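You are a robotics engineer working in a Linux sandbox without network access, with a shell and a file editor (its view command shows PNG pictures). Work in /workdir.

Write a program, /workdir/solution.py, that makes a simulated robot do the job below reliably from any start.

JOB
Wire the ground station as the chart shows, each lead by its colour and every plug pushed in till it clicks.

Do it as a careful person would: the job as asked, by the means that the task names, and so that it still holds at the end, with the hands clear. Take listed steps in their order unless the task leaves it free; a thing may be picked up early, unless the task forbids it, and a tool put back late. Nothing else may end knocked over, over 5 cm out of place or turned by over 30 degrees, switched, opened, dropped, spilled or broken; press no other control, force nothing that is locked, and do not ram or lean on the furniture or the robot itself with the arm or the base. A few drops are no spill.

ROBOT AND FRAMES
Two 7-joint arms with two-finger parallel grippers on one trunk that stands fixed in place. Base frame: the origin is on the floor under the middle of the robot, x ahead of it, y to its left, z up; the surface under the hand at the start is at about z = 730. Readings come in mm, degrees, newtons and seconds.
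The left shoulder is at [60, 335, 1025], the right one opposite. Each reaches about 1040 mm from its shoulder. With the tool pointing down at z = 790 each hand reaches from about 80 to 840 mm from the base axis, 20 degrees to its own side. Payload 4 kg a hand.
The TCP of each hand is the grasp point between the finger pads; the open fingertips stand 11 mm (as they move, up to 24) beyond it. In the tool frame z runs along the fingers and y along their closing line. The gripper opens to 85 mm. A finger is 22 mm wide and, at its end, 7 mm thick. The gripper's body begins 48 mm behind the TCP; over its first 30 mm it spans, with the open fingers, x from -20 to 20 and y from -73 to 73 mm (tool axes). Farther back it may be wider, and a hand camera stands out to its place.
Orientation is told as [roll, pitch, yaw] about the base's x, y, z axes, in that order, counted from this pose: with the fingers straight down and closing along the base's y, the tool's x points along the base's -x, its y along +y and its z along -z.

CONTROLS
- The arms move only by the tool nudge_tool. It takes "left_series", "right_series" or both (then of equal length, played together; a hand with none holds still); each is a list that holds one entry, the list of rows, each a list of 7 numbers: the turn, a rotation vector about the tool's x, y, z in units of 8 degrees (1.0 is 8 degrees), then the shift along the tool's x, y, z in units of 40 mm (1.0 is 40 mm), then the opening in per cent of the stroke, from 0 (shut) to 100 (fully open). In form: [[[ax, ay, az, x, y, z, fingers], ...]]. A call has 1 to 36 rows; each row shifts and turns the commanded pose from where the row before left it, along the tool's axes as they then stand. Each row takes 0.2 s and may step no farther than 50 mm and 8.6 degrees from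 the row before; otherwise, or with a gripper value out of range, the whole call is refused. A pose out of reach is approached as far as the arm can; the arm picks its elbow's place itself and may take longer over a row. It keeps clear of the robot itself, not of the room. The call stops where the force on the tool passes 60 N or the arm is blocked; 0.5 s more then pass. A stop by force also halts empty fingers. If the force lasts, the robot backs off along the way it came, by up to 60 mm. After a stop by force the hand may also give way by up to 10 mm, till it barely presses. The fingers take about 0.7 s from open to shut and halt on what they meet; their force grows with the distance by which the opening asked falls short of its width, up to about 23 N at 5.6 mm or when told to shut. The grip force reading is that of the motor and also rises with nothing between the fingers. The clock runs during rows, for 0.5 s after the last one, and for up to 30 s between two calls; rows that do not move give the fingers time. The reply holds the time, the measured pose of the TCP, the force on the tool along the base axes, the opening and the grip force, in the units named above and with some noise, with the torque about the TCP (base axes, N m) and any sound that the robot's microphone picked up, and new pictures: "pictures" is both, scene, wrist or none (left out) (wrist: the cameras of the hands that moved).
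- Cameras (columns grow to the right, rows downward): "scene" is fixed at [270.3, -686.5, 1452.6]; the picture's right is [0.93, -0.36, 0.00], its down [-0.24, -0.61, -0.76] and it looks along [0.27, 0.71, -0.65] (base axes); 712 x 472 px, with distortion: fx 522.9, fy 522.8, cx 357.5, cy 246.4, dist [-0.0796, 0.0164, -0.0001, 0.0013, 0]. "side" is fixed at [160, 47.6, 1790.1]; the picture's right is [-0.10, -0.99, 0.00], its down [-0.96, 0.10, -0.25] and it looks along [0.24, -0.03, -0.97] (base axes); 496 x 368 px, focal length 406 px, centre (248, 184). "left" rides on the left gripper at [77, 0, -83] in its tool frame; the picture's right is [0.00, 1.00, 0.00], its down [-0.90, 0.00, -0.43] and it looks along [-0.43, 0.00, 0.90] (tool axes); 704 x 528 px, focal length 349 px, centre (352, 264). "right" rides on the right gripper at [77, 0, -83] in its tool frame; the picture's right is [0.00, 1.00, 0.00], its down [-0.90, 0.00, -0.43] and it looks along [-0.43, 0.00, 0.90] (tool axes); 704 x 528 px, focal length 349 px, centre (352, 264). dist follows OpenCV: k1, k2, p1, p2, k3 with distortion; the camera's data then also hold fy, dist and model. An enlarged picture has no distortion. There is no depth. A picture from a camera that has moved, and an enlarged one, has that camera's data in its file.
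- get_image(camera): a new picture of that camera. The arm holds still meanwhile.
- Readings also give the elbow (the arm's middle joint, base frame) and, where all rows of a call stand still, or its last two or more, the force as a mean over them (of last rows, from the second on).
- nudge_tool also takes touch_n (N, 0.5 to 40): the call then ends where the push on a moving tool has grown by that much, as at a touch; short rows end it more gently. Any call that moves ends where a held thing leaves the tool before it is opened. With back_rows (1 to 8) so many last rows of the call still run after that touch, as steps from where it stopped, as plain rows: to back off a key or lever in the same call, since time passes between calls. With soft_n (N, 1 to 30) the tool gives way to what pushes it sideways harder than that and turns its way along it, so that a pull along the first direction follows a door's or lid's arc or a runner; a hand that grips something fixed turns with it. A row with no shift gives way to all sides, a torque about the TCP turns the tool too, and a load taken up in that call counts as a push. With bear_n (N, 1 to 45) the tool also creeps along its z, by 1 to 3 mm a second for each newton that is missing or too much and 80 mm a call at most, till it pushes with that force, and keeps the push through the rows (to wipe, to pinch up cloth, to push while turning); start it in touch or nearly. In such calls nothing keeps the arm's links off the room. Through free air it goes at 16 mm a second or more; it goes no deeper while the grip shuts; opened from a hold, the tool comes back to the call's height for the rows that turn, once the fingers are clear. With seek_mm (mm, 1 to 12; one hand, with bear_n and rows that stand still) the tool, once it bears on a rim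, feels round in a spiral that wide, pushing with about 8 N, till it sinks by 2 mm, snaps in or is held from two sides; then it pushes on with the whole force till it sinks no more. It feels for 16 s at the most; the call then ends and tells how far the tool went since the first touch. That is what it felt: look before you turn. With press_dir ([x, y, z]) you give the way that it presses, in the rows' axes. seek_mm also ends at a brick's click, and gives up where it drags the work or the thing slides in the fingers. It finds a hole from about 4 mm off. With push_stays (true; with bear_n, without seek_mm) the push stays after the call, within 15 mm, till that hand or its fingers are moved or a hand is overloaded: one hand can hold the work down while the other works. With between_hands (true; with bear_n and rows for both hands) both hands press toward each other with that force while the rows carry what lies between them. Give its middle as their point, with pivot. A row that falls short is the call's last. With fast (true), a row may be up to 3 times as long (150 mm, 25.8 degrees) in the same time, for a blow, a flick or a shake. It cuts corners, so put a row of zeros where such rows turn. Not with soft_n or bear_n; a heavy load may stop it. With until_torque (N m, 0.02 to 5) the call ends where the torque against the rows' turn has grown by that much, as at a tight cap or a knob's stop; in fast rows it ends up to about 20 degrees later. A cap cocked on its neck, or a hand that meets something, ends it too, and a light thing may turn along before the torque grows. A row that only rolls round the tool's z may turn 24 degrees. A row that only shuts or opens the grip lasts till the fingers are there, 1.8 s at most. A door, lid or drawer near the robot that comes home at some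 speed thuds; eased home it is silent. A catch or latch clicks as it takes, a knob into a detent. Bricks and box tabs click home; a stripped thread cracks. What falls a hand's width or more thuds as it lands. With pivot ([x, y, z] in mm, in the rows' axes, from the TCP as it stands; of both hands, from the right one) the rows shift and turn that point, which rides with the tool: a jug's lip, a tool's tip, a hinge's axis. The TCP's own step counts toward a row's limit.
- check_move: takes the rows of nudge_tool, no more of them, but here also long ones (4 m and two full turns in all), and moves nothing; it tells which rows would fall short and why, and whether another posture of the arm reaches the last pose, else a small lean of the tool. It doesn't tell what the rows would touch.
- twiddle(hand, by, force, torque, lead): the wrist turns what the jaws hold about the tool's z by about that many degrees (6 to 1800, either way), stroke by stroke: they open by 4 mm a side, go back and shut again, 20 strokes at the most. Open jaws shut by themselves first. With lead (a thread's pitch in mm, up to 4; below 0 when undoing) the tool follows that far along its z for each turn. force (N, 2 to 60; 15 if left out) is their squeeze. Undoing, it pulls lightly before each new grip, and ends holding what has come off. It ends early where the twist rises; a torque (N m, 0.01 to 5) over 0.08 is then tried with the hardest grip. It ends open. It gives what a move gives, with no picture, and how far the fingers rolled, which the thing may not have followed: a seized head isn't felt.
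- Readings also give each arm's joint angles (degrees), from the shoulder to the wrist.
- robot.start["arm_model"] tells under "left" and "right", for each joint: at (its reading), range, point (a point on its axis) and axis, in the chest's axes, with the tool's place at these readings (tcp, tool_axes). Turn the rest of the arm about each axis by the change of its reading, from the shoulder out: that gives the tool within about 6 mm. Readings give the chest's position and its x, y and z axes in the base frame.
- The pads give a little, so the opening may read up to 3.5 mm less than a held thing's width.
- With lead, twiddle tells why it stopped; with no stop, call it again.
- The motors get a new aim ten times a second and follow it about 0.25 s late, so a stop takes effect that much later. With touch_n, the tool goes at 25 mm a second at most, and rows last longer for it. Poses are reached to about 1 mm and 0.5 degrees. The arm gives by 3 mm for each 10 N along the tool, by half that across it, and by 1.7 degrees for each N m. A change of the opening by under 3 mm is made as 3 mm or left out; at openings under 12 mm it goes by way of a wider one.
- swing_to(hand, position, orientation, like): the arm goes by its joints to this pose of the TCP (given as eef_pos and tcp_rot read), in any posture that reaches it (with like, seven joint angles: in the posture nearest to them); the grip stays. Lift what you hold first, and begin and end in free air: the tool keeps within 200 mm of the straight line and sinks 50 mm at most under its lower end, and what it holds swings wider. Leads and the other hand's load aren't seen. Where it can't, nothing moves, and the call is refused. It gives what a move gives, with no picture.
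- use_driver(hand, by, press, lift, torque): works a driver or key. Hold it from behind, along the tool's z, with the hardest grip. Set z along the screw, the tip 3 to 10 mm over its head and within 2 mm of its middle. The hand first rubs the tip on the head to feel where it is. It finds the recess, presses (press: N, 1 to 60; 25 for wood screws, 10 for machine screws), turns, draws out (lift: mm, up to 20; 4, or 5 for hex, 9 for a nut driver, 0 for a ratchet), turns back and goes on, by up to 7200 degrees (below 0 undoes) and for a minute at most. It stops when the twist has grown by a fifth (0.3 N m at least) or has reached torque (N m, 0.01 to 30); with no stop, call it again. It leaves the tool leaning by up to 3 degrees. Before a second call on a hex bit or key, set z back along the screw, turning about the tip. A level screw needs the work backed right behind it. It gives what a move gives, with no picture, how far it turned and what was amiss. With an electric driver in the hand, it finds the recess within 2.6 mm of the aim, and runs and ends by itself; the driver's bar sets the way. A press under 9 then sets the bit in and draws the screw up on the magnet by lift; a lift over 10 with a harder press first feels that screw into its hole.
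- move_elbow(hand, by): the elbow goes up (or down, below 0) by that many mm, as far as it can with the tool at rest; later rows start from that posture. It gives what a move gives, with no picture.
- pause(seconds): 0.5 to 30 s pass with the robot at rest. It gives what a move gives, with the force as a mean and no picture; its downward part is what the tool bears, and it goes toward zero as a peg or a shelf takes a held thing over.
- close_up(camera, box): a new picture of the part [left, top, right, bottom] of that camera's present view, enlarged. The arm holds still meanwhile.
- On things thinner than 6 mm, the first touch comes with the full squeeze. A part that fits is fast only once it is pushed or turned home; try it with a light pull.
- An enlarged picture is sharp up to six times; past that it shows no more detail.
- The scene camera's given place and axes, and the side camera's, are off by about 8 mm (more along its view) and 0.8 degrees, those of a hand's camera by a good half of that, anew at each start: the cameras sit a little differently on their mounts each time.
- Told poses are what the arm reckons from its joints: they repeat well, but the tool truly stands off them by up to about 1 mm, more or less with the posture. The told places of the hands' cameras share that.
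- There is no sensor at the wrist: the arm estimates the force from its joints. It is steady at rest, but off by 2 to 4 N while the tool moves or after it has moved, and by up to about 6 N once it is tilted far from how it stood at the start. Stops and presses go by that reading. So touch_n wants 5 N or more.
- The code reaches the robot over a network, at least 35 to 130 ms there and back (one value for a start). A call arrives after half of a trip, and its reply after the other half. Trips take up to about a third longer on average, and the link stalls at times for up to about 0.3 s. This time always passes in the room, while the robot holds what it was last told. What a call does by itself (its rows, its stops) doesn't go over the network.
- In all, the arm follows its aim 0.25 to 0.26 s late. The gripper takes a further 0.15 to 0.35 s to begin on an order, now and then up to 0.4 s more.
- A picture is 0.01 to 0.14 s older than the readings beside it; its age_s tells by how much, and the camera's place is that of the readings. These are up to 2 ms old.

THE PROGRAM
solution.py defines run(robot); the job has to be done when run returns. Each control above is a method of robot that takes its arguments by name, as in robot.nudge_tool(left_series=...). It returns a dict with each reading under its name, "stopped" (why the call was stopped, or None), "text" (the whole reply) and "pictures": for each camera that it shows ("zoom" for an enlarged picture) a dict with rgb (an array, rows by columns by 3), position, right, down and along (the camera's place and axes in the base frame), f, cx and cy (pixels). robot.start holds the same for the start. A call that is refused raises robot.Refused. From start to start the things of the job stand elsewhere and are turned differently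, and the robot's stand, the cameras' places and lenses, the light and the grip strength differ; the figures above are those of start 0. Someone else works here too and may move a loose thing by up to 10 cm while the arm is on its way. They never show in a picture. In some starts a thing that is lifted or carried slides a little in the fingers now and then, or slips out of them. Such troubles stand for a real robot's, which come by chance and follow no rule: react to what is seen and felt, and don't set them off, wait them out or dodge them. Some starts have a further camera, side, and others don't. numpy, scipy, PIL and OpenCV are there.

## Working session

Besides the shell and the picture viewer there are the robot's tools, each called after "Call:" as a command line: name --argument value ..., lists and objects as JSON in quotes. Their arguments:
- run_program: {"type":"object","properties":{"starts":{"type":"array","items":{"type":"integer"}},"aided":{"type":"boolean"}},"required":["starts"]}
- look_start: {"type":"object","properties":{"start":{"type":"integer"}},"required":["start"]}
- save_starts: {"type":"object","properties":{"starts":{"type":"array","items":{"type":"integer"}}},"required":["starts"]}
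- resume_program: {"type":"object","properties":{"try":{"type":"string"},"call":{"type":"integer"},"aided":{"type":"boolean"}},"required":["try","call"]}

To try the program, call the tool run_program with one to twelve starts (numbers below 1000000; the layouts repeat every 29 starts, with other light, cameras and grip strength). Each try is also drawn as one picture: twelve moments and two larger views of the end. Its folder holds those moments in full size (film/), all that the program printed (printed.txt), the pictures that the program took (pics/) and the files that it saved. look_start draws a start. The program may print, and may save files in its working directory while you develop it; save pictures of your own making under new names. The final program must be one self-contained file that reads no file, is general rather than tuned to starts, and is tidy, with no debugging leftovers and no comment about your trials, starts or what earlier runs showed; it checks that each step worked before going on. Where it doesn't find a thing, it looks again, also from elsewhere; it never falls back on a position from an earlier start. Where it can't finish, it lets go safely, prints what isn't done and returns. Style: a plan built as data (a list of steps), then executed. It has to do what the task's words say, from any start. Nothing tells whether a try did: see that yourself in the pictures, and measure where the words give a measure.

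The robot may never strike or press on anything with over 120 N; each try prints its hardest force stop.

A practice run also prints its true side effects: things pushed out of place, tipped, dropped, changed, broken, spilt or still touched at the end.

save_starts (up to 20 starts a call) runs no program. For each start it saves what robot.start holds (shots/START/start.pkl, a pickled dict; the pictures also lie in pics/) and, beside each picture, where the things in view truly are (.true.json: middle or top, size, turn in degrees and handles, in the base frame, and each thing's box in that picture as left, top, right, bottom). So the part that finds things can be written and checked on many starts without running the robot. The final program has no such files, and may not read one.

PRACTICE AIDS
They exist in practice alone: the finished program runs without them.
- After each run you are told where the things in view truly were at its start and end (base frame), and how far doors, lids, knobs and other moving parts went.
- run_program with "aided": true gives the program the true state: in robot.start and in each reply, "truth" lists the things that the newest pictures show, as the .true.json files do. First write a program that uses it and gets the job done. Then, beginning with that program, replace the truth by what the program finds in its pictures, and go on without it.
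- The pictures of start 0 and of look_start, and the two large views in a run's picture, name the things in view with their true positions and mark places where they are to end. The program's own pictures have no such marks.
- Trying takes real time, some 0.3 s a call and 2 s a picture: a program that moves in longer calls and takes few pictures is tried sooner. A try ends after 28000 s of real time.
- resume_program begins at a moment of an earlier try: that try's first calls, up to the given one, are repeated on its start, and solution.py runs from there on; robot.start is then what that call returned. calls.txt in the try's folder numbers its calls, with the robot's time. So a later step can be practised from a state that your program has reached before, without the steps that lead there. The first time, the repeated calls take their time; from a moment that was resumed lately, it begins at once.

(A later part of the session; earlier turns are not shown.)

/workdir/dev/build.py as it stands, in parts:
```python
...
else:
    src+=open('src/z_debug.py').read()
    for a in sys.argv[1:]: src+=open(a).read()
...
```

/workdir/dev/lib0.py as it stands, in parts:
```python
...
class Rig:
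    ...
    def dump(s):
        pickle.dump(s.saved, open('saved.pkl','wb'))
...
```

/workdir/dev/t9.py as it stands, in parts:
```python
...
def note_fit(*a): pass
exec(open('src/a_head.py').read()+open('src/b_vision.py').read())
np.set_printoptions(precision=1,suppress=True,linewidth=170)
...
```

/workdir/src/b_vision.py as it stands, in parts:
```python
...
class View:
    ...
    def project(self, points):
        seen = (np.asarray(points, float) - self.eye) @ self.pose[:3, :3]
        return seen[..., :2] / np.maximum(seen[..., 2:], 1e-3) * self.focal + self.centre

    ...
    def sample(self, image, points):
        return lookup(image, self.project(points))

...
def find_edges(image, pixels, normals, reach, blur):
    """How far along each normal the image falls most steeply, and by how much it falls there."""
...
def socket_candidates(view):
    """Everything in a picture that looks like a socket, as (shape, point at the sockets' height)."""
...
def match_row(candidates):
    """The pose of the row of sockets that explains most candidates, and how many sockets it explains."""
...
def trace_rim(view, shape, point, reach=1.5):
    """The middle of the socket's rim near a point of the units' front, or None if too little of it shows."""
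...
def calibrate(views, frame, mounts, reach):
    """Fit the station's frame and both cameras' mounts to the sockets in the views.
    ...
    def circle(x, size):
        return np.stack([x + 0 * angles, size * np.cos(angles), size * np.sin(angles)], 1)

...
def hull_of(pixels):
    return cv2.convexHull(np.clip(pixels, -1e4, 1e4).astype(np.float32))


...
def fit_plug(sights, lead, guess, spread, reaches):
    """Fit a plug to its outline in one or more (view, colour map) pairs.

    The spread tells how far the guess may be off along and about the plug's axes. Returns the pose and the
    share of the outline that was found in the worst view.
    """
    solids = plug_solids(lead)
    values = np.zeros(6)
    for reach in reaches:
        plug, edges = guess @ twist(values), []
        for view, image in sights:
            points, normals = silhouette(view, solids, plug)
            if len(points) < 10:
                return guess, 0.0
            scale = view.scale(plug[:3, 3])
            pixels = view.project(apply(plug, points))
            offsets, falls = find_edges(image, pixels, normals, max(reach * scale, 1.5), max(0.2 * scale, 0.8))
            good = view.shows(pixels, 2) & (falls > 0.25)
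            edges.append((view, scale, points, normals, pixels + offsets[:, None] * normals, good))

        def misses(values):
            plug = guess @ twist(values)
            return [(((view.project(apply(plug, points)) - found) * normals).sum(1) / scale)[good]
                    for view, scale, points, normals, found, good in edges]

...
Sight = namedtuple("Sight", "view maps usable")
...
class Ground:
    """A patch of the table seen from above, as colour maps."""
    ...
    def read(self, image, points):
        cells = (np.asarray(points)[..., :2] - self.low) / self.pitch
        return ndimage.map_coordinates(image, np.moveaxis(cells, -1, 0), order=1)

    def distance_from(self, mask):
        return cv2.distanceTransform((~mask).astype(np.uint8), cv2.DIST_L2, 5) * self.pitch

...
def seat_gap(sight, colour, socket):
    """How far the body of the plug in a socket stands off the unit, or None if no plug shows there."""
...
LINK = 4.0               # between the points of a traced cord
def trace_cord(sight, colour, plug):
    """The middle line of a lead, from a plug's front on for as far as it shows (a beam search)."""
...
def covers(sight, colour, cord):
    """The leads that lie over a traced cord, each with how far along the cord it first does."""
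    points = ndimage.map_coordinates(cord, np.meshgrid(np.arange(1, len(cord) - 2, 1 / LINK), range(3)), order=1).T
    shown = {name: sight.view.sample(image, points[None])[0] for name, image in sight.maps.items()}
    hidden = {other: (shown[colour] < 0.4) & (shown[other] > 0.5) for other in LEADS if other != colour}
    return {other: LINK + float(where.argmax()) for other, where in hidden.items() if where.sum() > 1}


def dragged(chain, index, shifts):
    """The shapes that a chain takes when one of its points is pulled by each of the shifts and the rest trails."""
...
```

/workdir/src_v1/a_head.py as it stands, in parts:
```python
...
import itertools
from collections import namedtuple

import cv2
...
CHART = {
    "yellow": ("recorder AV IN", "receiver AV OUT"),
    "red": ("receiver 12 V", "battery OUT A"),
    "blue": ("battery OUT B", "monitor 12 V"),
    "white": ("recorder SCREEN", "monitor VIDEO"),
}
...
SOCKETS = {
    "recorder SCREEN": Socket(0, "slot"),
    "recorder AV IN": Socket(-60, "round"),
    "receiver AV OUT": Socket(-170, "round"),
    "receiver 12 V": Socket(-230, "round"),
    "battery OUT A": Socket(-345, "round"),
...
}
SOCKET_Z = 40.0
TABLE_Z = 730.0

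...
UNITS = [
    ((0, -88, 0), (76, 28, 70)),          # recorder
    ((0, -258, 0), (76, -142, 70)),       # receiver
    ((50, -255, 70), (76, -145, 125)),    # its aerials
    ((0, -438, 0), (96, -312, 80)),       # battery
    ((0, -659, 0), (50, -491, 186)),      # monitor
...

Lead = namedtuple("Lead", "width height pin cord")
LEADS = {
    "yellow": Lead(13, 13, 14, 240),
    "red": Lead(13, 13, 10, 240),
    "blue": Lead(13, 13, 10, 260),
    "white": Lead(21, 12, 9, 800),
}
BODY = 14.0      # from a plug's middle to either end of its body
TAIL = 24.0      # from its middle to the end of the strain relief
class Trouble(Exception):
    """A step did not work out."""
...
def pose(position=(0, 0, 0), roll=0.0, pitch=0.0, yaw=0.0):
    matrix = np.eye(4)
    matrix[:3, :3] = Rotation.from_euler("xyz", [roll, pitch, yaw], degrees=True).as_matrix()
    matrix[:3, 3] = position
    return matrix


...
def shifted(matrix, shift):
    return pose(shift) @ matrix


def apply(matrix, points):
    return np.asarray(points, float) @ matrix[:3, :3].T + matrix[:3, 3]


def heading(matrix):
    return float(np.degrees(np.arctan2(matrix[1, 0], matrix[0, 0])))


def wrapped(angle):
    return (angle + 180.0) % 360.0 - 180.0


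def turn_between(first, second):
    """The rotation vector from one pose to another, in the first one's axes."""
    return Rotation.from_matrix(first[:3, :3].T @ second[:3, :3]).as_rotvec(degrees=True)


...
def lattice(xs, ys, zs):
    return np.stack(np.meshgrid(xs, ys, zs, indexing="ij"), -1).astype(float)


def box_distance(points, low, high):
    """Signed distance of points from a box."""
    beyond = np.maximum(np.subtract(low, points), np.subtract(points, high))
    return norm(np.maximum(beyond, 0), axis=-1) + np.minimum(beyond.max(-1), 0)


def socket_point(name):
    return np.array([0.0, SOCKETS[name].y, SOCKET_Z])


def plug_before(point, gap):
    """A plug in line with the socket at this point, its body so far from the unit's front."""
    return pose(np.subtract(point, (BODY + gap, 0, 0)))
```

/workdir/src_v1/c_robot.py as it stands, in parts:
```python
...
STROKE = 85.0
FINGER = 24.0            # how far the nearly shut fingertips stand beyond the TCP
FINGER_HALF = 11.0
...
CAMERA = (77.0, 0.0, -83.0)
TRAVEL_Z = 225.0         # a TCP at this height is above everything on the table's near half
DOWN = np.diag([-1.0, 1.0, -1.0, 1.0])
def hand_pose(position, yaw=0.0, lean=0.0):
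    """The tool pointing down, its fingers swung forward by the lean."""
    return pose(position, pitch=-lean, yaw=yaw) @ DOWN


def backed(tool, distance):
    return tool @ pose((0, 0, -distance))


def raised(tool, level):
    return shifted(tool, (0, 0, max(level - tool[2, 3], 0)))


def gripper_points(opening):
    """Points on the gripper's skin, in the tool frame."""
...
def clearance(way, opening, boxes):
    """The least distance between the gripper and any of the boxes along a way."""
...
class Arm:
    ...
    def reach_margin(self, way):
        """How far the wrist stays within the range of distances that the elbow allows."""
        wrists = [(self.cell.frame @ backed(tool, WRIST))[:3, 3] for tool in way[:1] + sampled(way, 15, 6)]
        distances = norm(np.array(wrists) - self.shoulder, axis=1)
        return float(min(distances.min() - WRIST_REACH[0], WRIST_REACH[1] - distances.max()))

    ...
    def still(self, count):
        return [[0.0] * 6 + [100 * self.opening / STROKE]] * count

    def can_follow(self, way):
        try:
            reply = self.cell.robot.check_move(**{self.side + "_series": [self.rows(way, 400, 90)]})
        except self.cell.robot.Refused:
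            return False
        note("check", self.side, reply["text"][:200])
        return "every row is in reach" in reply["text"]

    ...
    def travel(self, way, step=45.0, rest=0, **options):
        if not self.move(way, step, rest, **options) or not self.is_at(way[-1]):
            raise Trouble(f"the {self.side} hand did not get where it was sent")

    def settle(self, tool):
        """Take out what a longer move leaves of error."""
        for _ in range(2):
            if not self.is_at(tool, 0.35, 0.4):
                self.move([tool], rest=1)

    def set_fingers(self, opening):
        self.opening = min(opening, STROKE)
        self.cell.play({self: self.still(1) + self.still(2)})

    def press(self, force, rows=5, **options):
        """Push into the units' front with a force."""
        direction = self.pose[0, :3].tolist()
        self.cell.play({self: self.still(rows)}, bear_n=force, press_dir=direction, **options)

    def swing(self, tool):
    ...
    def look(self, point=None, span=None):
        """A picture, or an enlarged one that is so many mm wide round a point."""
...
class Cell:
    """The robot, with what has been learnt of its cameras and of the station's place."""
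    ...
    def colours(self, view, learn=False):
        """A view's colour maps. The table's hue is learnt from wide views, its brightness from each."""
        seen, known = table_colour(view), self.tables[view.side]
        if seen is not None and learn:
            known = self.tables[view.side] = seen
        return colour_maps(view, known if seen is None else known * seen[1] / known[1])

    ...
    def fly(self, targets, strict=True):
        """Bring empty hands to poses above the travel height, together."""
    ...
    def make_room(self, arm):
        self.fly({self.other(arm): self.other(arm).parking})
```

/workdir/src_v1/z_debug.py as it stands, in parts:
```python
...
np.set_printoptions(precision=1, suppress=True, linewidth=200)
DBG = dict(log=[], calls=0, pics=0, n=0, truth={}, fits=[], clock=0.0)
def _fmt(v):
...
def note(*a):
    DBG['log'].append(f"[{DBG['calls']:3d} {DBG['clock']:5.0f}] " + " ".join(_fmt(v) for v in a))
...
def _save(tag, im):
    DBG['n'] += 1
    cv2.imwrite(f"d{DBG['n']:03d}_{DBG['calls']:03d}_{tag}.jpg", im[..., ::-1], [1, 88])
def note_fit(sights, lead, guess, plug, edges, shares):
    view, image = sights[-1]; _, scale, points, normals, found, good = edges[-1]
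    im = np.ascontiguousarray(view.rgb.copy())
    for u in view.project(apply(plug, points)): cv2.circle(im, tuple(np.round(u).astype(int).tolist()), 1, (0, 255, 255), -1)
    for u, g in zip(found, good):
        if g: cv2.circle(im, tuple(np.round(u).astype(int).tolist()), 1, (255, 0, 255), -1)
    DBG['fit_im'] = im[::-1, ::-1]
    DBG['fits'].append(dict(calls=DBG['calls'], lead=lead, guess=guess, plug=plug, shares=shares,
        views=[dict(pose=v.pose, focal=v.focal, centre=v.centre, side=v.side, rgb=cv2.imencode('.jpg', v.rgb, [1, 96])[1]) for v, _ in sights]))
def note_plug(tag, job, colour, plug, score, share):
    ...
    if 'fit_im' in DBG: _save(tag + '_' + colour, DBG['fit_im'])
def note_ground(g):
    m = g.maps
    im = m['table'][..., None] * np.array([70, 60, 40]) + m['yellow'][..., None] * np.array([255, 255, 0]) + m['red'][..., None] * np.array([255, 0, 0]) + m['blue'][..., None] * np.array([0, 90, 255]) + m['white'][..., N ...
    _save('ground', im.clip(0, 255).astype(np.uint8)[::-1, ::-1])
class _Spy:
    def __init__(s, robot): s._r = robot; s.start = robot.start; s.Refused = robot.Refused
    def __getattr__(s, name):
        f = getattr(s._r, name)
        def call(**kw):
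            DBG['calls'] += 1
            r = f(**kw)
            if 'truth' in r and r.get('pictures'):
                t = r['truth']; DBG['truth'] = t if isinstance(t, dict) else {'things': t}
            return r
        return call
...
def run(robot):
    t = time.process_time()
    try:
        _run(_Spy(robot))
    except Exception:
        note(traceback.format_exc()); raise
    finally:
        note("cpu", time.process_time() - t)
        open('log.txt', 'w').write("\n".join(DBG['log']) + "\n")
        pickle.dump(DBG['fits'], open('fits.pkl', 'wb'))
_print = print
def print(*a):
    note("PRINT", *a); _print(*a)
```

View /tmp/m.png

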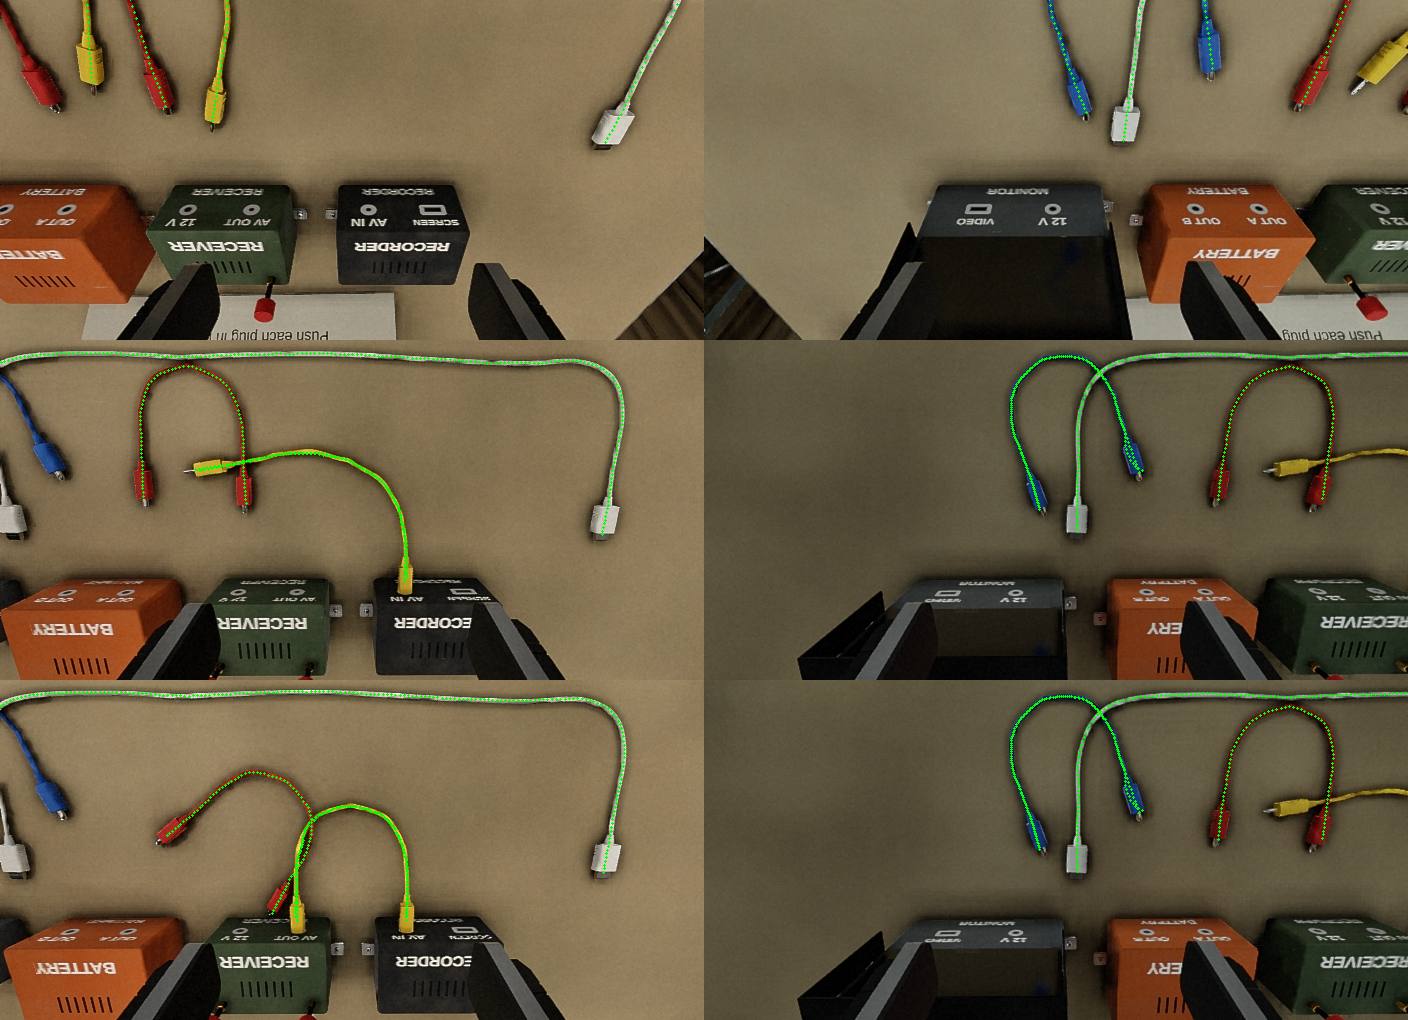

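```bash
cd /workdir; sed -i 's/"blue": Lead(13, 13, 10, 260)/"blue": Lead(13, 13, 10, 255)/' src/a_head.py
cat > src/d_plan.py <<'E'
# ---------------------------------------------------------------- what lies on the table

End = namedtuple("End", "colour socket plug cord covers")
Place = namedtuple("Place", "penalty back aside opening")

CROWDED = 45.0           # a place for the fingers with this penalty has something in their way
CORD = 4.0               # a cord's thickness


def is_long(colour):
    """Whether a lead has so much slack that it hardly binds the others."""
    return LEADS[colour].cord > 500


def flat(plug, level=0.0):
    return pose((*plug[:2, 3], level), yaw=heading(plug))


def finger_prints(plug, width, back, aside, opening, thickness):
    """The points of the table that the fingers come down on and sweep while they shut."""
    xs = BODY - back + np.arange(-13, 12.1, 1.5)
    points = [lattice(xs, side * np.arange(width / 2 + 3, opening / 2 + side * aside + thickness, 1.0), [0])
              for side in (1, -1)]
    return apply(flat(plug), np.concatenate([part.reshape(-1, 3) for part in points]))


def finger_places(plug, lead, sight):
    """Ways to set the fingers down round a plug, the clearest first."""
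    ground = Ground([sight], plug[:2, 3] - 50, np.minimum(plug[:2, 3] + 50, (-1, np.inf)), 0.7)
    local = apply(inv(flat(plug, 6)), ground.points)
    own = box_distance(local, (-TAIL - 8, -2.5, -9), (BODY + lead.pin, 2.5, 9)) < 2.5
    own |= box_distance(local, (-BODY, -lead.width / 2, -9), (BODY, lead.width / 2, 9)) < 2.5
    own = ndimage.binary_dilation(own, iterations=3) & (ground.maps[lead.colour] > 0.2) | own
    taken = np.max([ground.maps[colour] for colour in LEADS], 0) > 0.5
    taken = ndimage.binary_opening(taken & ~own, iterations=2)
    bodies = ground.distance_from(ground.distance_from(~taken) > 4) < 4.5
    from_cords, from_bodies = ground.distance_from(taken), ground.distance_from(bodies)
    places = []
    for back, (aside, play) in itertools.product((18, 21, 15, 24, 12), ((0, 13), (0, 8), (2.5, 12), (-2.5, 12))):
        opening = lead.width + play
        gaps = np.append(ground.read(from_cords, finger_prints(plug, lead.width, back, aside, opening, 7.5)),
                         ground.read(from_bodies, finger_prints(plug, lead.width, back, aside, opening, 14)))
        penalty = abs(back - 18) * 0.6 + 13 - play + abs(aside) + 3 * max(3 - gaps.min(), 0)
        places.append(Place(penalty + (gaps < 0.2).sum() + CROWDED * (gaps.min() < 0.2), back, aside, opening))
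    return sorted(places)


class Survey:
    """The loose ends of the leads and the room between them, from pictures taken from above."""

    def __init__(self, sights, wired):
        self.sights, self.wired = sights, wired
        self.ground = ground = Ground(sights, (-400, -950), (-1, 340), 1.25)
        self.leads = {colour: ndimage.binary_opening(ground.maps[colour] > 0.5) for colour in LEADS}
        bare = ndimage.binary_dilation(np.any(list(self.leads.values()), 0), iterations=2) | (ground.maps["table"] > 0.5)
        self.inland = ground.distance_from(ndimage.binary_opening(~bare, iterations=5))
        self.ends = [end for colour in CHART for end in self.loose_ends(colour)]

    def sight_of(self, plug):
        """The sight that shows a plug and its cord most steeply."""
        point = apply(plug, (-TAIL, 0, 0))
        return min(self.sights, key=lambda sight: norm(sight.view.eye - point) + 1e3 * (
            sight.view.sample(sight.usable, point[None, None]).item() < 0.5 and plug[2, 3] < SOCKET_Z))

    def room(self, colour, long_too=True):
        """The distance of each place from the other leads."""
        masks = [mask for other, mask in self.leads.items() if other != colour and (long_too or not is_long(other))]
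        return self.ground.distance_from(np.any(masks, 0))

    def loose_ends(self, colour):
        """A lead's ends that are in no socket yet. One whose plug is hidden is traced from the other end."""
        free = [socket for socket in CHART[colour] if socket not in self.wired]
        if not free:
            return []
        plugs = [plug for score, plug in self.ground.plugs(colour, len(free)) if score > 0.72]
        anchors = plugs + [plug_before(socket_point(socket), 0) for socket in CHART[colour] if socket in self.wired]
        found = [(plug, self.sight_of(plug), trace_cord(self.sight_of(plug), colour, plug)) for plug in plugs]
        if anchors and len(plugs) < len(free):
            found.append((None, self.sight_of(anchors[0]), trace_cord(self.sight_of(anchors[0]), colour, anchors[0])[::-1]))
        found.sort(key=lambda item: -item[2][0, 1])
        return [End(colour, socket, plug, cord, covers(sight, colour, cord))
                for socket, (plug, sight, cord) in zip(free, found)]

    def is_loose(self, colour):
        return any(socket not in self.wired for socket in CHART[colour])

    def is_half_wired(self, colour):
        return sum(socket in self.wired for socket in CHART[colour]) == 1

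    @staticmethod
    def pinned_by(end):
        """The leads that would be lifted or looped if this end's plug were taken up."""
        return [other for other, distance in end.covers.items()
                if distance < (45 if is_long(other) else 150 if is_long(end.colour) else np.inf)]

    def awkwardness(self, end):
        """What speaks against wiring this end next."""
        if end.plug is None:
            return 250.0
        left, right = (SOCKETS[socket].y for socket in CHART[end.colour])
        zones = [(left, left), (right, right)] if is_long(end.colour) else [(right, left)]
        shaded = sum(low - 25 < other.cord[3, 1] < high + 25 and other.cord[3, 0] > -150
                     for other in self.ends if other.colour != end.colour for low, high in zones)
        outward = (SOCKETS[end.socket].y - end.plug[1, 3]) * (1 if end.socket == CHART[end.colour][0] else -1)
        return (sum(200 if self.is_loose(other) else 100 for other in self.pinned_by(end))
                + 20 * sum(map(self.is_loose, end.covers))
                + 60 * (finger_places(end.plug, LEADS[end.colour], self.sight_of(end.plug))[0].penalty > CROWDED)
                + 9 * shaded + 5 * is_long(end.colour)
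                + (-8 if self.is_half_wired(end.colour) else -np.tanh(outward / 50)))

    def resting_places(self, end, plug):
        """Free places of the table where a plug would lie handy for its socket, as (cost, pose), the best first."""
        room = np.minimum(self.room(end.colour), self.inland)
        outline = lattice(np.arange(-30, 25, 4), np.arange(-24, 25, 4), [0]).reshape(-1, 3)
        spots = []
        for x, y, yaw in itertools.product((-45, -60, -80, -105, -130), range(-180, 181, 20), (0, 25, -25)):
            spot = pose((x, SOCKETS[end.socket].y + y, LEADS[end.colour].height / 2), yaw=yaw)
            gaps = self.ground.read(room, apply(spot, outline))
            moved = norm(spot[:2, 3] - plug[:2, 3])
            if (moved > 15 or abs(wrapped(heading(plug) - yaw)) > 20) and not self.is_taut(end, TAIL, spot[:3, 3]):
                spots.append((0.05 * (moved + abs(y) + abs(yaw) + abs(x + 80)) + max(8 - gaps.min(), 0)
                              + 0.5 * (gaps < 1).sum(), spot))
        return sorted(spots, key=lambda item: item[0])

    def is_taut(self, end, distance, points):
        """Whether the point so far along a lead would pull at its wired other end if brought to these places."""
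        tails = [socket_point(socket) - (BODY + TAIL, 0, 0) for socket in CHART[end.colour] if socket in self.wired]
        free = 0.85 * (LEADS[end.colour].cord + BODY + TAIL - distance)
        return np.any([norm(points - tail, axis=-1) > free for tail in tails], 0)

    def pulls(self, end):
        """Ways to draw a plug into the open by its cord, as (cost, place to pinch, shift), the best first."""
        read, chain = self.ground.read, end.cord[:85:4] * (1, 1, 0)
        room, from_short = self.room(end.colour), self.room(end.colour, long_too=False)
        whole = not is_long(end.colour) and not self.is_half_wired(end.colour)
        sockets = [end.socket] + [socket for socket in CHART[end.colour] if socket != end.socket]
        shifts = np.array([apply(pose(yaw=yaw), (length, 0, 0)) for yaw in range(0, 360, 20) for length in (40, 70, 100, 135)])

        def plug_cost(middle, front, socket):
            yaw = abs(np.degrees(np.arctan2((front - middle)[:, 1], (front - middle)[:, 0])))
            return (1.5 * np.maximum(28 - read(room, middle), 0) + 2 * np.maximum(35 - read(self.inland, middle), 0)
                    + np.maximum(front[:, 0] + 45, 0) + 0.15 * np.maximum(yaw - 45, 0)
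                    + 0.06 * norm(middle[:, :2] - (-85, SOCKETS[socket].y), axis=1))

        options = []
        for index in range(3, min(len(chain) - (3 if whole else 6), 14)):
            along = chain[index - 1] - chain[index + 1]
            site = pose(chain[index], yaw=np.degrees(np.arctan2(along[1], along[0])))
            gaps = read(np.minimum(room, self.inland), finger_prints(site, CORD, BODY, 0, 22, 9))
            chains = dragged(chain, index, shifts)
            trailing = chains if whole else chains[:, :index + 3]
            points = np.concatenate([trailing[:, 1:] * part + trailing[:, :-1] * (1 - part) for part in (0, 0.33, 0.67)], 1)
            swept = chain[index] + shifts[:, None] * np.linspace(0.2, 1, 14)[:, None]
            costs = (3 * max(5 - gaps.min(), 0) + 2 * (gaps < 0.5).sum() + 0.04 * norm(shifts, axis=1)
                     + plug_cost(chains[:, 1], chains[:, 0], sockets[0])
                     + (0.6 * plug_cost(chains[:, -2], chains[:, -1], sockets[1]) if whole else 0)
                     + 3 * np.maximum(14 - read(from_short, points).min(1), 0)
                     + 2 * np.maximum(20 - read(from_short, swept).min(1), 0)
                     + 0.4 * np.maximum(15 - read(np.minimum(room, self.inland), swept).min(1), 0))
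            usable = (norm(chains[:, 1] - chain[1], axis=1) > 20) & ~self.is_taut(end, 4 * LINK * index, swept[:, -1])
            options += [(costs[k], site, shifts[k]) for k in np.argsort(costs + 1e4 * ~usable)[:4] if usable[k]]
        return sorted(options, key=lambda option: option[0])


# ---------------------------------------------------------------- planning a move

HOVER = 45.0             # how far above its hold the hand takes its last look at a plug
CARRY_Z = 62.0           # a plug at this height passes over those that are plugged in
STAND_OFF = 14.0         # from the pin's tip to the unit while the plug is measured in the fingers

Hold = namedtuple("Hold", "tool opening penalty")
Move = namedtuple("Move", "arm hold way target cost")


def hold_pose(plug, lean, back, flipped=False, aside=0.0):
    """The tool pose whose fingertips just clear the table and straddle a plug so far behind its body's front."""
    angle = np.radians(lean)
    height = 1.0 + FINGER * np.cos(angle) + FINGER_HALF * abs(np.sin(angle))
    return (flat(plug) @ pose((BODY - back, aside, 0), yaw=180 * flipped)
            @ hand_pose((-(height - 6.5) * np.tan(angle), 0, height), lean=lean))


def approaches(tool):
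    """Ways from the travel height down to a low pose: upright, or along the fingers."""
    hover = backed(tool, HOVER)
    far = backed(tool, (TRAVEL_Z - tool[2, 3]) / -tool[2, 2])
    return [[raised(hover, TRAVEL_Z), hover, tool], [far, hover, tool]]


def carry_way(tool, grip, plug):
    """The way of a tool that lifts its plug, carries it over and lowers it to a pose."""
    start, end = tool @ grip, plug
    return [part @ inv(grip) for part in (start, raised(start, CARRY_Z), raised(end, CARRY_Z), end)]


def stand_off(socket, lead):
    return shifted(plug_before(socket_point(socket), lead.pin + STAND_OFF), (0, 0, -6))


def upright(grip):
    """The turn of a plug between flat fingers: only its pitch about their closing line is free."""
    axis = grip[:3, 0] * (1, 0, 1) / np.hypot(grip[0, 0], grip[2, 0])
    across = np.array([0.0, np.sign(grip[1, 1]), 0.0])
    turn = np.eye(4)
    turn[:3, :3] = np.stack([axis, across, np.cross(axis, across)], 1)
    return turn


class Planner:
    """Finds moves that the arms can reach and at which the grippers clear the units and the wired plugs."""

    def __init__(self, cell, wired):
        self.cell, self.wired = cell, wired

    def wired_boxes(self, but=None):
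        return [(socket_point(name) - (BODY + TAIL + 10, LEADS[colour].width / 2, 12),
                 socket_point(name) + (0, LEADS[colour].width / 2, 7))
                for name, colour in self.wired.items() if name != but]

    def is_clear(self, way, opening, but=None):
        return clearance(way, opening, UNITS + self.wired_boxes(but)) > 3

    def holds(self, plug, places, leans, flips):
        """The holds on a plug at which the gripper touches nothing else, with the ways down to them."""
        for place, lean, flipped in itertools.product(places, leans, flips):
            tool = hold_pose(plug, lean, place.back, flipped, place.aside)
            ways = [way for way in approaches(tool) if self.is_clear(way, place.opening)]
            if ways:
                turned = max(abs(heading(tool @ DOWN)) - 60, 0)
                yield Hold(tool, place.opening, place.penalty + 2 * leans.index(lean) + turned / 15), ways

    def moves(self, hold, ways, onward, target=None, cost=0.0):
        """The arms that can take a hold and then follow a way, the cost growing as their reach gets tight."""
        for arm, way in itertools.product(self.cell.arms, ways):
            margin = arm.reach_margin(way + onward)
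            if margin > 0:
                across = -arm.sign * np.mean([apply(self.cell.frame, tool[:3, 3])[1] for tool in (way[-1], onward[-1])])
                yield Move(arm, hold, way + onward, target,
                           cost + hold.penalty + max(25 - margin, 0) / 5 + max(across, -50) / 40)

    def wiring_moves(self, plug, lead, socket, places):
        """Moves that take a plug from where it lies into its socket."""
        home = plug_before(socket_point(socket), 0)
        for hold, ways in self.holds(plug, places, [25, 16, 30, 6], [False]):
            grip = inv(hold.tool) @ flat(plug, lead.height / 2)
            grip[1, 3] = 0
            onward = carry_way(hold.tool, grip, stand_off(socket, lead))
            onward += [part @ inv(grip) for part in (shifted(home, (-lead.pin - 3, 0, 0)), home)]
            if self.is_clear(onward, lead.width + 4):
                yield from self.moves(hold, ways, onward + [backed(onward[-1], HOVER)])

    def shifting_moves(self, plug, lead, socket, places, spots):
        """Moves that only lay a plug down at one of the spots from which it can go straight into its socket."""
        free = [Place(0, 18, 0, lead.width + 13)]
        spots = ((cost, spot) for cost, spot in spots
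                 if any(move.arm.reach_margin(move.way[:3]) > 12 for move in self.wiring_moves(spot, lead, socket, free)))
        spots = list(itertools.islice(spots, 6))
        for hold, ways in self.holds(plug, places, [10, 0, 22, -12, -22], [False, True]):
            grip = inv(hold.tool) @ flat(plug, lead.height / 2)
            for cost, spot in spots:
                onward = carry_way(hold.tool, grip, spot)
                onward.append(backed(onward[-1], HOVER))
                if self.is_clear(onward, hold.opening):
                    yield from self.moves(hold, ways, onward, spot, cost)

    def pulling_moves(self, pulls):
        """Moves that pinch a cord and draw it along the table."""
        for cost, site, shift in pulls:
            for hold, ways in self.holds(site, [Place(0, BODY, 0, 22)], [0, 8, -8], [False, True]):
                onward = [hold.tool, shifted(hold.tool, shift), backed(shifted(hold.tool, shift), HOVER)]
                if self.is_clear(onward, hold.opening):
                    yield from self.moves(hold, ways, onward, shift, cost)

    def pushing_moves(self, socket, gap):
        """Moves that set the fingertips behind the body of a plug that stands so far out of its socket."""
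        corner = socket_point(socket) - (gap + 2 * BODY + 4, 0, 1.5)
        for rank, lean in enumerate((22, 12, 30, 3)):
            tool = hand_pose((0, 0, 0), lean=lean)
            tool = shifted(tool, corner - apply(tool, (-FINGER_HALF, 0, FINGER)))
            onward = [shifted(tool, (gap + 4, 0, 0))]
            ways = [way for way in approaches(tool) if self.is_clear(way + onward, 22, but=socket)]
            yield from self.moves(Hold(tool, 22, 2 * rank), ways, onward)

    def first_feasible(self, moves):
        """The cheapest of the moves that the robot's own check lets through."""
        moves = sorted(moves, key=lambda move: move.cost)
        for arm in dict.fromkeys(move.arm for move in moves):
            self.cell.make_room(arm)
            kinds = {}
            for move in moves:
                if move.arm is arm:
                    kinds.setdefault((*np.round(move.hold.tool[:3, :3].ravel(), 1), round(move.way[0][0, 3] / 30)), move)
            for move in list(kinds.values())[:8]:
                if arm.can_follow(move.way):
                    note("move", arm.side, "lean", np.degrees(np.arcsin(move.hold.tool[2, 0])), "yaw", heading(move.hold.tool @ DOWN),
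                         "cost", move.cost, "open", move.hold.opening, move.target if np.ndim(move.target) < 2 else move.target[:3, 3])
                    return move
        return None


E
cat > src/e_job.py <<'E'
# ---------------------------------------------------------------- the job

HOME = 3.0               # a plug whose body stands no farther off its unit is home


class Job:
    def __init__(self, robot):
        self.cell = Cell(robot)
        self.wired = {}                  # socket -> colour of the plug that is in it
        self.home = set()                # sockets whose plugs are known to be all the way in
        self.planner = Planner(self.cell, self.wired)
        self.efforts = Counter()         # per socket, the tries at wiring it so far
        self.pulls = Counter()           # per lead, how often it was drawn by its cord

    # ------------------------------------------------------------ finding the station

    def find_station(self):
        cell, candidates = self.cell, []
        for arm in cell.arms:
            arm.opening = STROKE
        for x, y, yaw, lean in ((420, 170, 0, 30), (420, 300, -10, 25), (380, 150, 0, 15), (480, 170, 0, 38)):
            cell.fly({arm: hand_pose((x, y * arm.sign, 235), yaw * arm.sign, lean) for arm in cell.arms}, strict=False)
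            for arm in cell.arms:
                candidates += socket_candidates(arm.look())
            row, count = match_row(candidates)
            if count >= 6:
                cell.frame = cell.frame @ row
                return
        raise Trouble("the row of sockets was not found")

    def calibrate_cameras(self):
        cell, views = self.cell, []
        stations = ((-90, 160, 0, 30), (-70, 320, -28, 22), (-110, 170, 0, 0), (-70, 150, 30, 22), (-120, 230, 0, 15))
        for x, y, yaw, lean in stations:
            cell.fly({arm: hand_pose((x, ROW_MIDDLE + y * arm.sign, TRAVEL_Z), yaw * arm.sign, lean)
                      for arm in cell.arms}, strict=False)
            views += [arm.look() for arm in cell.arms]
        for reach in (18, 3):
            cell.frame, cell.mounts, counts = calibrate(views, cell.frame, cell.mounts, reach)
        note("frame", cell.frame[:3, 3], heading(cell.frame))
        if min(counts.values()) < 8:
            raise Trouble("the cameras saw too few sockets to be calibrated")

    # ------------------------------------------------------------ looking at the leads

    def sight(self, arm, point=None, span=None):
        """A view with its colour maps and the pixels that neither fingers nor wired plugs cover."""
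        view = arm.look(point, span)
        usable = np.zeros(view.rgb.shape[:2], np.float32)
        usable[:max(int(view.project(apply(arm.pose, (FINGER_HALF, 0, 12)))[1]) - 4, 0)] = 1
        return Sight(view, self.cell.colours(view, learn=point is None), usable)

    def survey(self):
        """Look over the table; from further places too while a plug is missing."""
        cell, sights = self.cell, []
        for arm in cell.arms:
            arm.opening = STROKE
        for stations in (((-85, 115), (-85, -115)), ((-170, 0), (-120, 260), (-120, -260))):
            for x, y in stations:
                cell.fly({arm: hand_pose((x, ROW_MIDDLE + y + 230 * arm.sign, 260), lean=-10) for arm in cell.arms},
                         strict=False)
                sights += [self.sight(arm) for arm in cell.arms]
            for view, _, usable in sights:
                for low, high in self.planner.wired_boxes():
                    corners = lattice(*zip(np.add(low, (8, -2, 3)), np.add(high, (0, 2, 2)))).reshape(-1, 3)
                    cv2.fillConvexPoly(usable, hull_of(view.project(corners)).astype(np.int32), 0.0)
            survey = Survey(sights, self.wired)
            note_survey(survey)
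            if sum(end.plug is not None for end in survey.ends) + len(self.wired) == len(SOCKETS):
                break
        return survey

    def look_down(self, point, eye, lean, span):
        """An enlarged sight of a point from the nearer hand, its camera above the given place."""
        cell = self.cell
        arm = max(cell.arms, key=lambda arm: arm.sign * apply(cell.frame, point)[1])
        tool = hand_pose((0, 0, TRAVEL_Z + 10), lean=lean)
        arm.opening = STROKE
        cell.fly({arm: shifted(tool, np.append(eye - apply(tool, CAMERA)[:2], 0)),
                  cell.other(arm): cell.other(arm).parking})
        return self.sight(arm, point, span)

    def inspect(self, colour, guess):
        """Look straight down on a loose plug. Returns its pose and the sight of it."""
        point = guess[:3, 3]
        sight = self.look_down(point, (min(point[0], -40), point[1]), -10, 170)
        score, plug = Ground([sight], point[:2] - 45, np.minimum(point[:2] + 45, (-1, np.inf)), 0.5).plugs(colour, 1)[0]
        plug, share = fit_plug([sight], LEADS[colour], plug, np.array([5, 5, 1, 2, 2, 10.0]), (3, 1.5, 1))
        note_plug("inspect", self, colour, plug, score, share)
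        if score < 0.65 or share < 0.4:
            raise Trouble(f"the {colour} plug is not where it was seen")
        return plug, sight

    def gap_at(self, socket):
        """How far the plug in a socket stands out, or None if none is seen there from two places."""
        point = socket_point(socket) - (2 * BODY, 0, 0)
        for x, y in ((-150, 0), (-190, 25)):
            gap = seat_gap(self.look_down(point, (x, point[1] + y), 0, 110), self.wired[socket], socket)
            note_seat(self, socket, gap)
            if gap is not None:
                return gap
        return None

    # ------------------------------------------------------------ handling a lead

    @contextmanager
    def handling(self, move):
        """Bring the hand over its hold; whatever then happens, it ends empty at the travel height."""
        arm = move.arm
        try:
            arm.opening = move.hold.opening
            arm.travel(move.way[:1])
            arm.travel(move.way[1:2], step=30, rest=1)
            yield arm
        except Exception:
            self.lay_down(arm)
            raise
        finally:
            self.withdraw(arm)

    def withdraw(self, arm):
        """Let go and rise to the travel height."""
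        if arm.opening == 0:
            arm.set_fingers(max(arm.read("gripper_width"), 10) + 9)
        if arm.pose[2, 3] < TRAVEL_Z - 5:
            ways = [way[::-1] for way in approaches(arm.pose)]
            way = max(ways, key=lambda way: min(clearance(way[1:], arm.opening, UNITS), arm.reach_margin(way) + 5, 8))
            arm.move(way[1:], step=25)

    def lay_down(self, arm):
        """Lower what is still in the fingers to the table, well clear of the units."""
        width = arm.read("gripper_width")
        if arm.opening == 0 and width > 2:
            skin = apply(arm.pose, gripper_points(width))
            tips = apply(arm.pose, (0, 0, FINGER))
            clear = shifted(arm.pose, (min(-65 - tips[0], 0), 0, 0))
            way = [clear, shifted(clear, (0, 0, min(1.5 - skin[:, 2].min(), 0)))]
            arm.move(way if arm.reach_margin(way) > 0 else [shifted(way[1], (-clear[0, 3] + arm.pose[0, 3], 0, 0))],
                     step=8, touch_n=7)

    @staticmethod
    def check_hold(arm, colour):
        if abs(arm.read("gripper_width") - LEADS[colour].width) > 2:
            raise Trouble(f"the fingers do not hold the {colour} plug")

    def pick(self, move, colour, plug, sight):
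        """Take a plug after a second look from close by. Returns its pose in the tool frame."""
        arm, lead = move.arm, LEADS[colour]
        close = self.sight(arm, plug[:3, 3], 90)
        seen, _ = fit_plug([sight, close], lead, plug, np.array([4, 4, 3, 6, 6, 4.0]), (4, 2, 1.2))
        seen, share = fit_plug([close], lead, seen, np.array([2, 2, 0.5, 2, 1, 1.5]), (2, 1))
        note_plug("hover", self, colour, seen, 0, share)
        if share < 0.35:
            raise Trouble(f"the {colour} plug is not where it was seen")
        tool = flat(seen) @ inv(flat(plug)) @ move.hold.tool
        if not arm.move([backed(tool, 16), tool], step=8, touch_n=7):
            if arm.pose[2, 3] > tool[2, 3] + 5:
                raise Trouble(f"the fingers met something above the {colour} plug")
            arm.move([shifted(arm.pose, (0, 0, 0.8))])
        arm.set_fingers(0)
        note("down", arm.pose[:3, 3] - tool[:3, 3], arm.read("gripper_width"), arm.read("grasp_force"))
        self.check_hold(arm, colour)
        grip = inv(arm.pose) @ seen
        return pose((grip[0, 3], 0, grip[2, 3])) @ upright(grip)

    def carry(self, arm, colour, grip, target):
        arm.travel(carry_way(arm.pose, grip, target)[1:], step=20, rest=1, touch_n=12)
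        self.check_hold(arm, colour)

    def measure(self, arm, colour, socket, grip):
        """The plug's pose in the tool frame and its socket's place, both from one picture."""
        lead = LEADS[colour]
        sight = self.sight(arm, apply(arm.pose @ grip, (BODY, 0, 3)), 70)
        plug, share = fit_plug([sight], lead, arm.pose @ grip, np.array([2.5, 2, 1.5, 1.5, 4, 0.7]), (4, 2, 1, 0.6))
        point = trace_rim(sight.view, SOCKETS[socket].shape, socket_point(socket), 3.0)
        note_plug("held", self, colour, plug, 0, share)
        note("  grip change", (inv(grip) @ inv(arm.pose) @ plug)[:3, 3], turn_between(arm.pose @ grip, plug),
             "socket", None if point is None else point - socket_point(socket))
        if share < 0.35:
            raise Trouble(f"the {colour} plug has slipped in the fingers")
        grip = inv(arm.pose) @ plug
        grip = pose(apply(grip, (BODY + lead.pin, 0, 0))) @ upright(grip) @ pose((-BODY - lead.pin, 0, 0))
        return grip, socket_point(socket) if point is None else point

    def insert(self, arm, colour, socket, grip):
        """Bring the held plug's pin into the socket and push; tells whether it clicked."""
        cell, lead = self.cell, LEADS[colour]
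        for y, z in ((0, 0), (0, 1.4), (0, -1.4), (1.4, 0), (-1.4, 0)):
            grip, point = self.measure(arm, colour, socket, grip)
            ready, home = (plug_before(point + (0, y, z), gap) @ inv(grip) for gap in (lead.pin + 4, -1))
            if clearance([home], lead.width, UNITS) < 0:
                raise Trouble(f"the {colour} plug sits badly in the fingers")
            arm.travel([ready], step=8, rest=1)
            arm.settle(ready)
            self.check_hold(arm, colour)
            idle, clicks = arm.force, cell.clicks
            arm.move([home], step=2, touch_n=7)
            note("touch", -(arm.pose - home)[:3, 3] - (1, 0, 0), arm.force - idle)
            entered = False
            for force in (20, 24, 28):
                if cell.clicks == clicks:
                    arm.press(force)
                    gap = point[0] - apply(arm.pose @ grip, (BODY, 0, 0))[0]
                    note("press", force, -(arm.pose - home)[:3, 3] - (1, 0, 0), arm.force - idle)
                    entered = entered or gap < lead.pin - 2.5
                    if not entered or gap < 1:
                        break
            arm.ease(idle)
            if entered or cell.clicks > clicks:
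                self.check_hold(arm, colour)
                return cell.clicks > clicks
            arm.travel([ready, stand_off(socket, lead) @ inv(grip)], step=5, rest=1)
            self.check_hold(arm, colour)
        raise Trouble(f"the {colour} plug did not enter {socket}")

    def pull_clear(self, survey, end):
        """Pinch a lead's cord and draw its plug along the table into the open."""
        self.pulls[end.colour] += 1
        pulls = survey.pulls(end)
        move = (self.planner.first_feasible(self.planner.pulling_moves(pulls[:8]))
                or self.planner.first_feasible(self.planner.pulling_moves(pulls[8:])))
        if move is None:
            raise Trouble(f"no way to reach the {end.colour} plug was found")
        note_pull(survey, end, move)
        with self.handling(move) as arm:
            tool = move.hold.tool
            arm.move([backed(tool, 10)], step=10, touch_n=7)
            arm.move([shifted(tool, (0, 0, -4))], step=2.5, touch_n=6)
            note("pinch at", arm.pose[:3, 3] - tool[:3, 3])
            if arm.pose[2, 3] > tool[2, 3] + 4:
                raise Trouble(f"the fingers met something above the {end.colour} cord")
            arm.move([shifted(arm.pose, (0, 0, 1))])
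            arm.set_fingers(0)
            start = shifted(arm.pose, (0, 0, 4))
            arm.move([start])
            note("pinched", arm.read("gripper_width"))
            arm.move([shifted(start, move.target)], step=8, touch_n=10)
            note("pulled", arm.read("gripper_width"), arm.pose[:3, 3] - start[:3, 3])

    def push_home(self, socket, gap):
        """Push a plug that stands in its socket by the back of its body; tells whether it clicked."""
        move = self.planner.first_feasible(self.planner.pushing_moves(socket, gap))
        if move is None:
            raise Trouble(f"no way to push the plug at {socket} was found")
        with self.handling(move) as arm:
            clicks = self.cell.clicks
            if arm.move([move.hold.tool], step=8, rest=1, touch_n=7):
                arm.settle(move.hold.tool)
                arm.set_fingers(0)
                idle = arm.force
                note("shoulder", arm.read("gripper_width"))
                for force in (28, 38):
                    if self.cell.clicks == clicks:
                        arm.press(force, rows=8)
                        note("push", force, arm.pose[:3, 3] - move.hold.tool[:3, 3], arm.force - idle, arm.read("gripper_width"))
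                arm.ease(idle)
        return self.cell.clicks > clicks

    # ------------------------------------------------------------ steps

    def wire_next_plug(self):
        """Wire the end that is handiest now. One that cannot be taken as it lies is first laid better."""
        for _ in range(6):
            survey = self.survey()
            if not survey.ends:
                raise Trouble("no loose plug was found")
            costs = [survey.awkwardness(end) + 12 * self.efforts[end.socket] for end in survey.ends]
            end = survey.ends[int(np.argmin(costs))]
            note("ends", [(e.colour[0], e.socket[-6:], round(c), e.covers) for e, c in zip(survey.ends, costs)], "->", end.socket)
            self.efforts[end.socket] += 1
            if self.try_end(survey, end):
                if end.socket not in self.home:
                    self.confirm_plug(end.socket)
                return
        raise Trouble("no plug came to lie so that it could be wired")

    def try_end(self, survey, end):
        """One move toward wiring an end; tells whether its plug is now in the socket."""
        planner, colour, socket, lead = self.planner, end.colour, end.socket, LEADS[end.colour]
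        may_pull = self.pulls[colour] < 3 or self.efforts[socket] % 3 == 0
        move = None
        if end.plug is not None and not (may_pull and survey.pinned_by(end)):
            plug, sight = self.inspect(colour, end.plug)
            places = finger_places(plug, lead, sight)
            note("places", [tuple(np.round(place, 1).tolist()) for place in places[:2]])
            places = [place for place in places[:8] if place.penalty < (CROWDED if may_pull else places[0].penalty + 30)]
            move = planner.first_feasible(planner.wiring_moves(plug, lead, socket, places))
            if move is None and places:
                spots = survey.resting_places(end, plug)
                move = planner.first_feasible(planner.shifting_moves(plug, lead, socket, places[:3], spots))
        if move is None:
            self.pull_clear(survey, end)
            return False
        with self.handling(move) as arm:
            grip = self.pick(move, colour, plug, sight)
            if move.target is not None:
                self.carry(arm, colour, grip, shifted(move.target, (0, 0, 2)))
                return False
            self.carry(arm, colour, grip, stand_off(socket, lead))
            if self.insert(arm, colour, socket, grip):
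                self.home.add(socket)
            self.wired[socket] = colour
            note("WIRED", socket, socket in self.home)
        return True

    def confirm_plug(self, socket):
        """See that a plug is all the way in its socket, and push it home if it is not."""
        for _ in range(3):
            gap = self.gap_at(socket)
            if gap is None:
                self.home.discard(socket)
                raise Trouble(f"the {self.wired.pop(socket)} plug is not in {socket}")
            if gap < HOME and socket in self.home:
                return
            self.home.discard(socket)
            if self.push_home(socket, gap) or gap < HOME:
                self.home.add(socket)
        if socket not in self.home:
            raise Trouble(f"the plug at {socket} did not click")

    def check_socket(self, socket):
        """The last check of a socket; a plug that has come out, or never got in, is wired now."""
        while socket not in self.wired:
            self.wire_next_plug()
        self.confirm_plug(socket)

    def park(self):
        self.cell.fly({arm: arm.parking for arm in self.cell.arms})


Step = namedtuple("Step", "action arguments tries")


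def build_plan():
    plan = [Step(Job.find_station, (), 2), Step(Job.calibrate_cameras, (), 2)]
    plan += [Step(Job.wire_next_plug, (), 6) for _ in SOCKETS]
    plan += [Step(Job.check_socket, (socket,), 4) for socket in SOCKETS]
    return plan


def execute(job, step):
    """Try a step till it works; tells whether it did."""
    for _ in range(step.tries):
        try:
            note("STEP", step.action.__name__, *step.arguments)
            step.action(job, *step.arguments)
            return True
        except Exception as trouble:
            note_exception(trouble)
            print(f"{step.action.__name__}: {trouble}")
    return False


def run(robot):
    job = Job(robot)
    for step in build_plan():
        if not execute(job, step):
            break
    execute(job, Step(Job.park, (), 2))
    missing = [socket for socket in SOCKETS if socket not in job.home]
    print("Not done, no plug is home at: " + ", ".join(missing) if missing else "All leads are wired.")
E
rm src/d_job.py
python3 - <<'E'
s=open('src/a_head.py').read()
s=s.replace("from collections import namedtuple\n","from collections import Counter, namedtuple\nfrom contextlib import contextmanager\n")
s=s.replace('''Lead = namedtuple("Lead", "width height pin cord")
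LEADS = {
    "yellow": Lead(13, 13, 14, 240),
    "red": Lead(13, 13, 10, 240),
    "blue": Lead(13, 13, 10, 255),
    "white": Lead(21, 12, 9, 800),
}''','''# Each lead with the width and height of its plugs' bodies and the lengths of their pins and of its cord.
Lead = namedtuple("Lead", "colour width height pin cord")
LEADS = {lead.colour: lead for lead in (
    Lead("yellow", 13, 13, 14, 240),
    Lead("red", 13, 13, 10, 240),
    Lead("blue", 13, 13, 10, 255),
    Lead("white", 21, 12, 9, 800),
)}''')
s=s.replace("SOCKET_Z = 40.0\n","ROW_MIDDLE = -305.0\nSOCKET_Z = 40.0\n")
open('src/a_head.py','w').write(s)
s=open('src/b_vision.py').read()
s=s.replace("Fit a plug to its outline in one or more (view, colour map) pairs.","Fit a plug to its outline in one or more sights.")
s=s.replace("        for view, image in sights:\n            points, normals = silhouette","        for view, maps, _ in sights:\n            points, normals = silhouette")
s=s.replace("offsets, falls = find_edges(image, pixels, normals, max(reach * scale, 1.5), max(0.2 * scale, 0.8))","offsets, falls = find_edges(maps[lead.colour], pixels, normals, max(reach * scale, 1.5), max(0.2 * scale, 0.8))")
s=s.replace("return ndimage.map_coordinates(image, np.moveaxis(cells, -1, 0), order=1)",'return ndimage.map_coordinates(image, np.moveaxis(cells, -1, 0), order=1, mode="nearest")')
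open('src/b_vision.py','w').write(s)
s=open('src/c_robot.py').read()
s=s.replace('''    def press(self, force, rows=5, **options):
        """Push into the units' front with a force."""
        direction = self.pose[0, :3].tolist()
        self.cell.play({self: self.still(rows)}, bear_n=force, press_dir=direction, **options)
''','''    def press(self, force, rows=5):
        """Push into the units' front with a force, aiming a little upward as the arm sags under it."""
        direction = np.array([0.99, 0, 0.14]) @ self.pose[:3, :3]
        self.cell.play({self: self.still(rows)}, bear_n=force, press_dir=direction.tolist())

    def ease(self, idle):
        """Take the push off, so that the hand stands still when it lets go."""
        for _ in range(4):
            push = (idle - self.force)[0]
            if push < 4:
                return
            self.move([shifted(self.pose, (-push / 1.8, 0, 0))], step=4, rest=2)
''')
open('src/c_robot.py','w').write(s)
s=open('dev/build.py').read().replace("'d_job'","'d_plan','e_job'"); open('dev/build.py','w').write(s)
s=open('src/z_debug.py').read()
s=s.replace("view, image = sights[-1];","view = sights[-1].view;").replace("lead=lead, guess","lead=tuple(lead), guess").replace("for v, _ in sights]))","for v, _, _ in sights]))")
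s=s.replace("DBG = dict(log=[],","DBG = dict(surveys=[], log=[],")
a=s.index("def note_ground(g):"); b=s.index("class _Spy")
s=s[:a]+'''def _ground_im(g):
    m = g.maps
    im = m['table'][..., None] * np.array([70, 60, 40]) + m['yellow'][..., None] * np.array([255, 255, 0]) + m['red'][..., None] * np.array([255, 0, 0]) + m['blue'][..., None] * np.array([0, 90, 255]) + m['white'][..., None] * 255
    return np.ascontiguousarray(im.clip(0, 255).astype(np.uint8))
def _px(g, p): return tuple(np.round((np.asarray(p)[:2] - g.low) / g.pitch).astype(int).tolist()[::-1])
def _crop(im): return im[::-1, ::-1][:250, 70:930]
def note_survey(s):
    g = s.ground; im = _ground_im(g)
    for e in s.ends:
        for p in e.cord[::3]: cv2.circle(im, _px(g, p), 0, (0, 160, 0), -1)
        cv2.circle(im, _px(g, e.cord[0]), 3, (0, 255, 0) if e.plug is not None else (255, 0, 255), -1)
    _save('ground', _crop(im))
    DBG['surveys'].append(dict(calls=DBG['calls'], wired=dict(s.wired), views=[dict(pose=v.pose, focal=v.focal, centre=v.centre, side=v.side, rgb=cv2.imencode('.jpg', v.rgb, [1, 96])[1], usable=cv2.imencode('.png', u.astype(np.uint8))[1]) for v, _, u in s.sights]))
def note_pull(s, end, move):
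    g = s.ground; im = _ground_im(g); p = apply(move.hold.tool, (0, 0, FINGER))
    cv2.arrowedLine(im, _px(g, p), _px(g, p + move.target), (0, 255, 255), 2)
    _save('ground_pull', _crop(im))
def note_seat(job, socket, gap):
    w = apply(job.cell.frame, socket_point(socket))
    T = [t for t in DBG['truth'].get('things', []) if t['name'].endswith(' plug')]
    note("gap", socket, gap, min(T, key=lambda t: norm(np.array(t['centre']) - w))['centre'] if T else '')
def note_exception(e):
    if not isinstance(e, Trouble): note(traceback.format_exc())
'''+s[b:]
s=s.replace("pickle.dump(DBG['fits'], open('fits.pkl', 'wb'))","pickle.dump(DBG['fits'], open('fits.pkl', 'wb')); pickle.dump(DBG['surveys'], open('surveys.pkl', 'wb'))")
open('src/z_debug.py','w').write(s)
E
python3 dev/build.py; python3 -m pyflakes solution.py 2>&1 | head
```

```text
1548 lines
python3.13: No module named pyflakes
```

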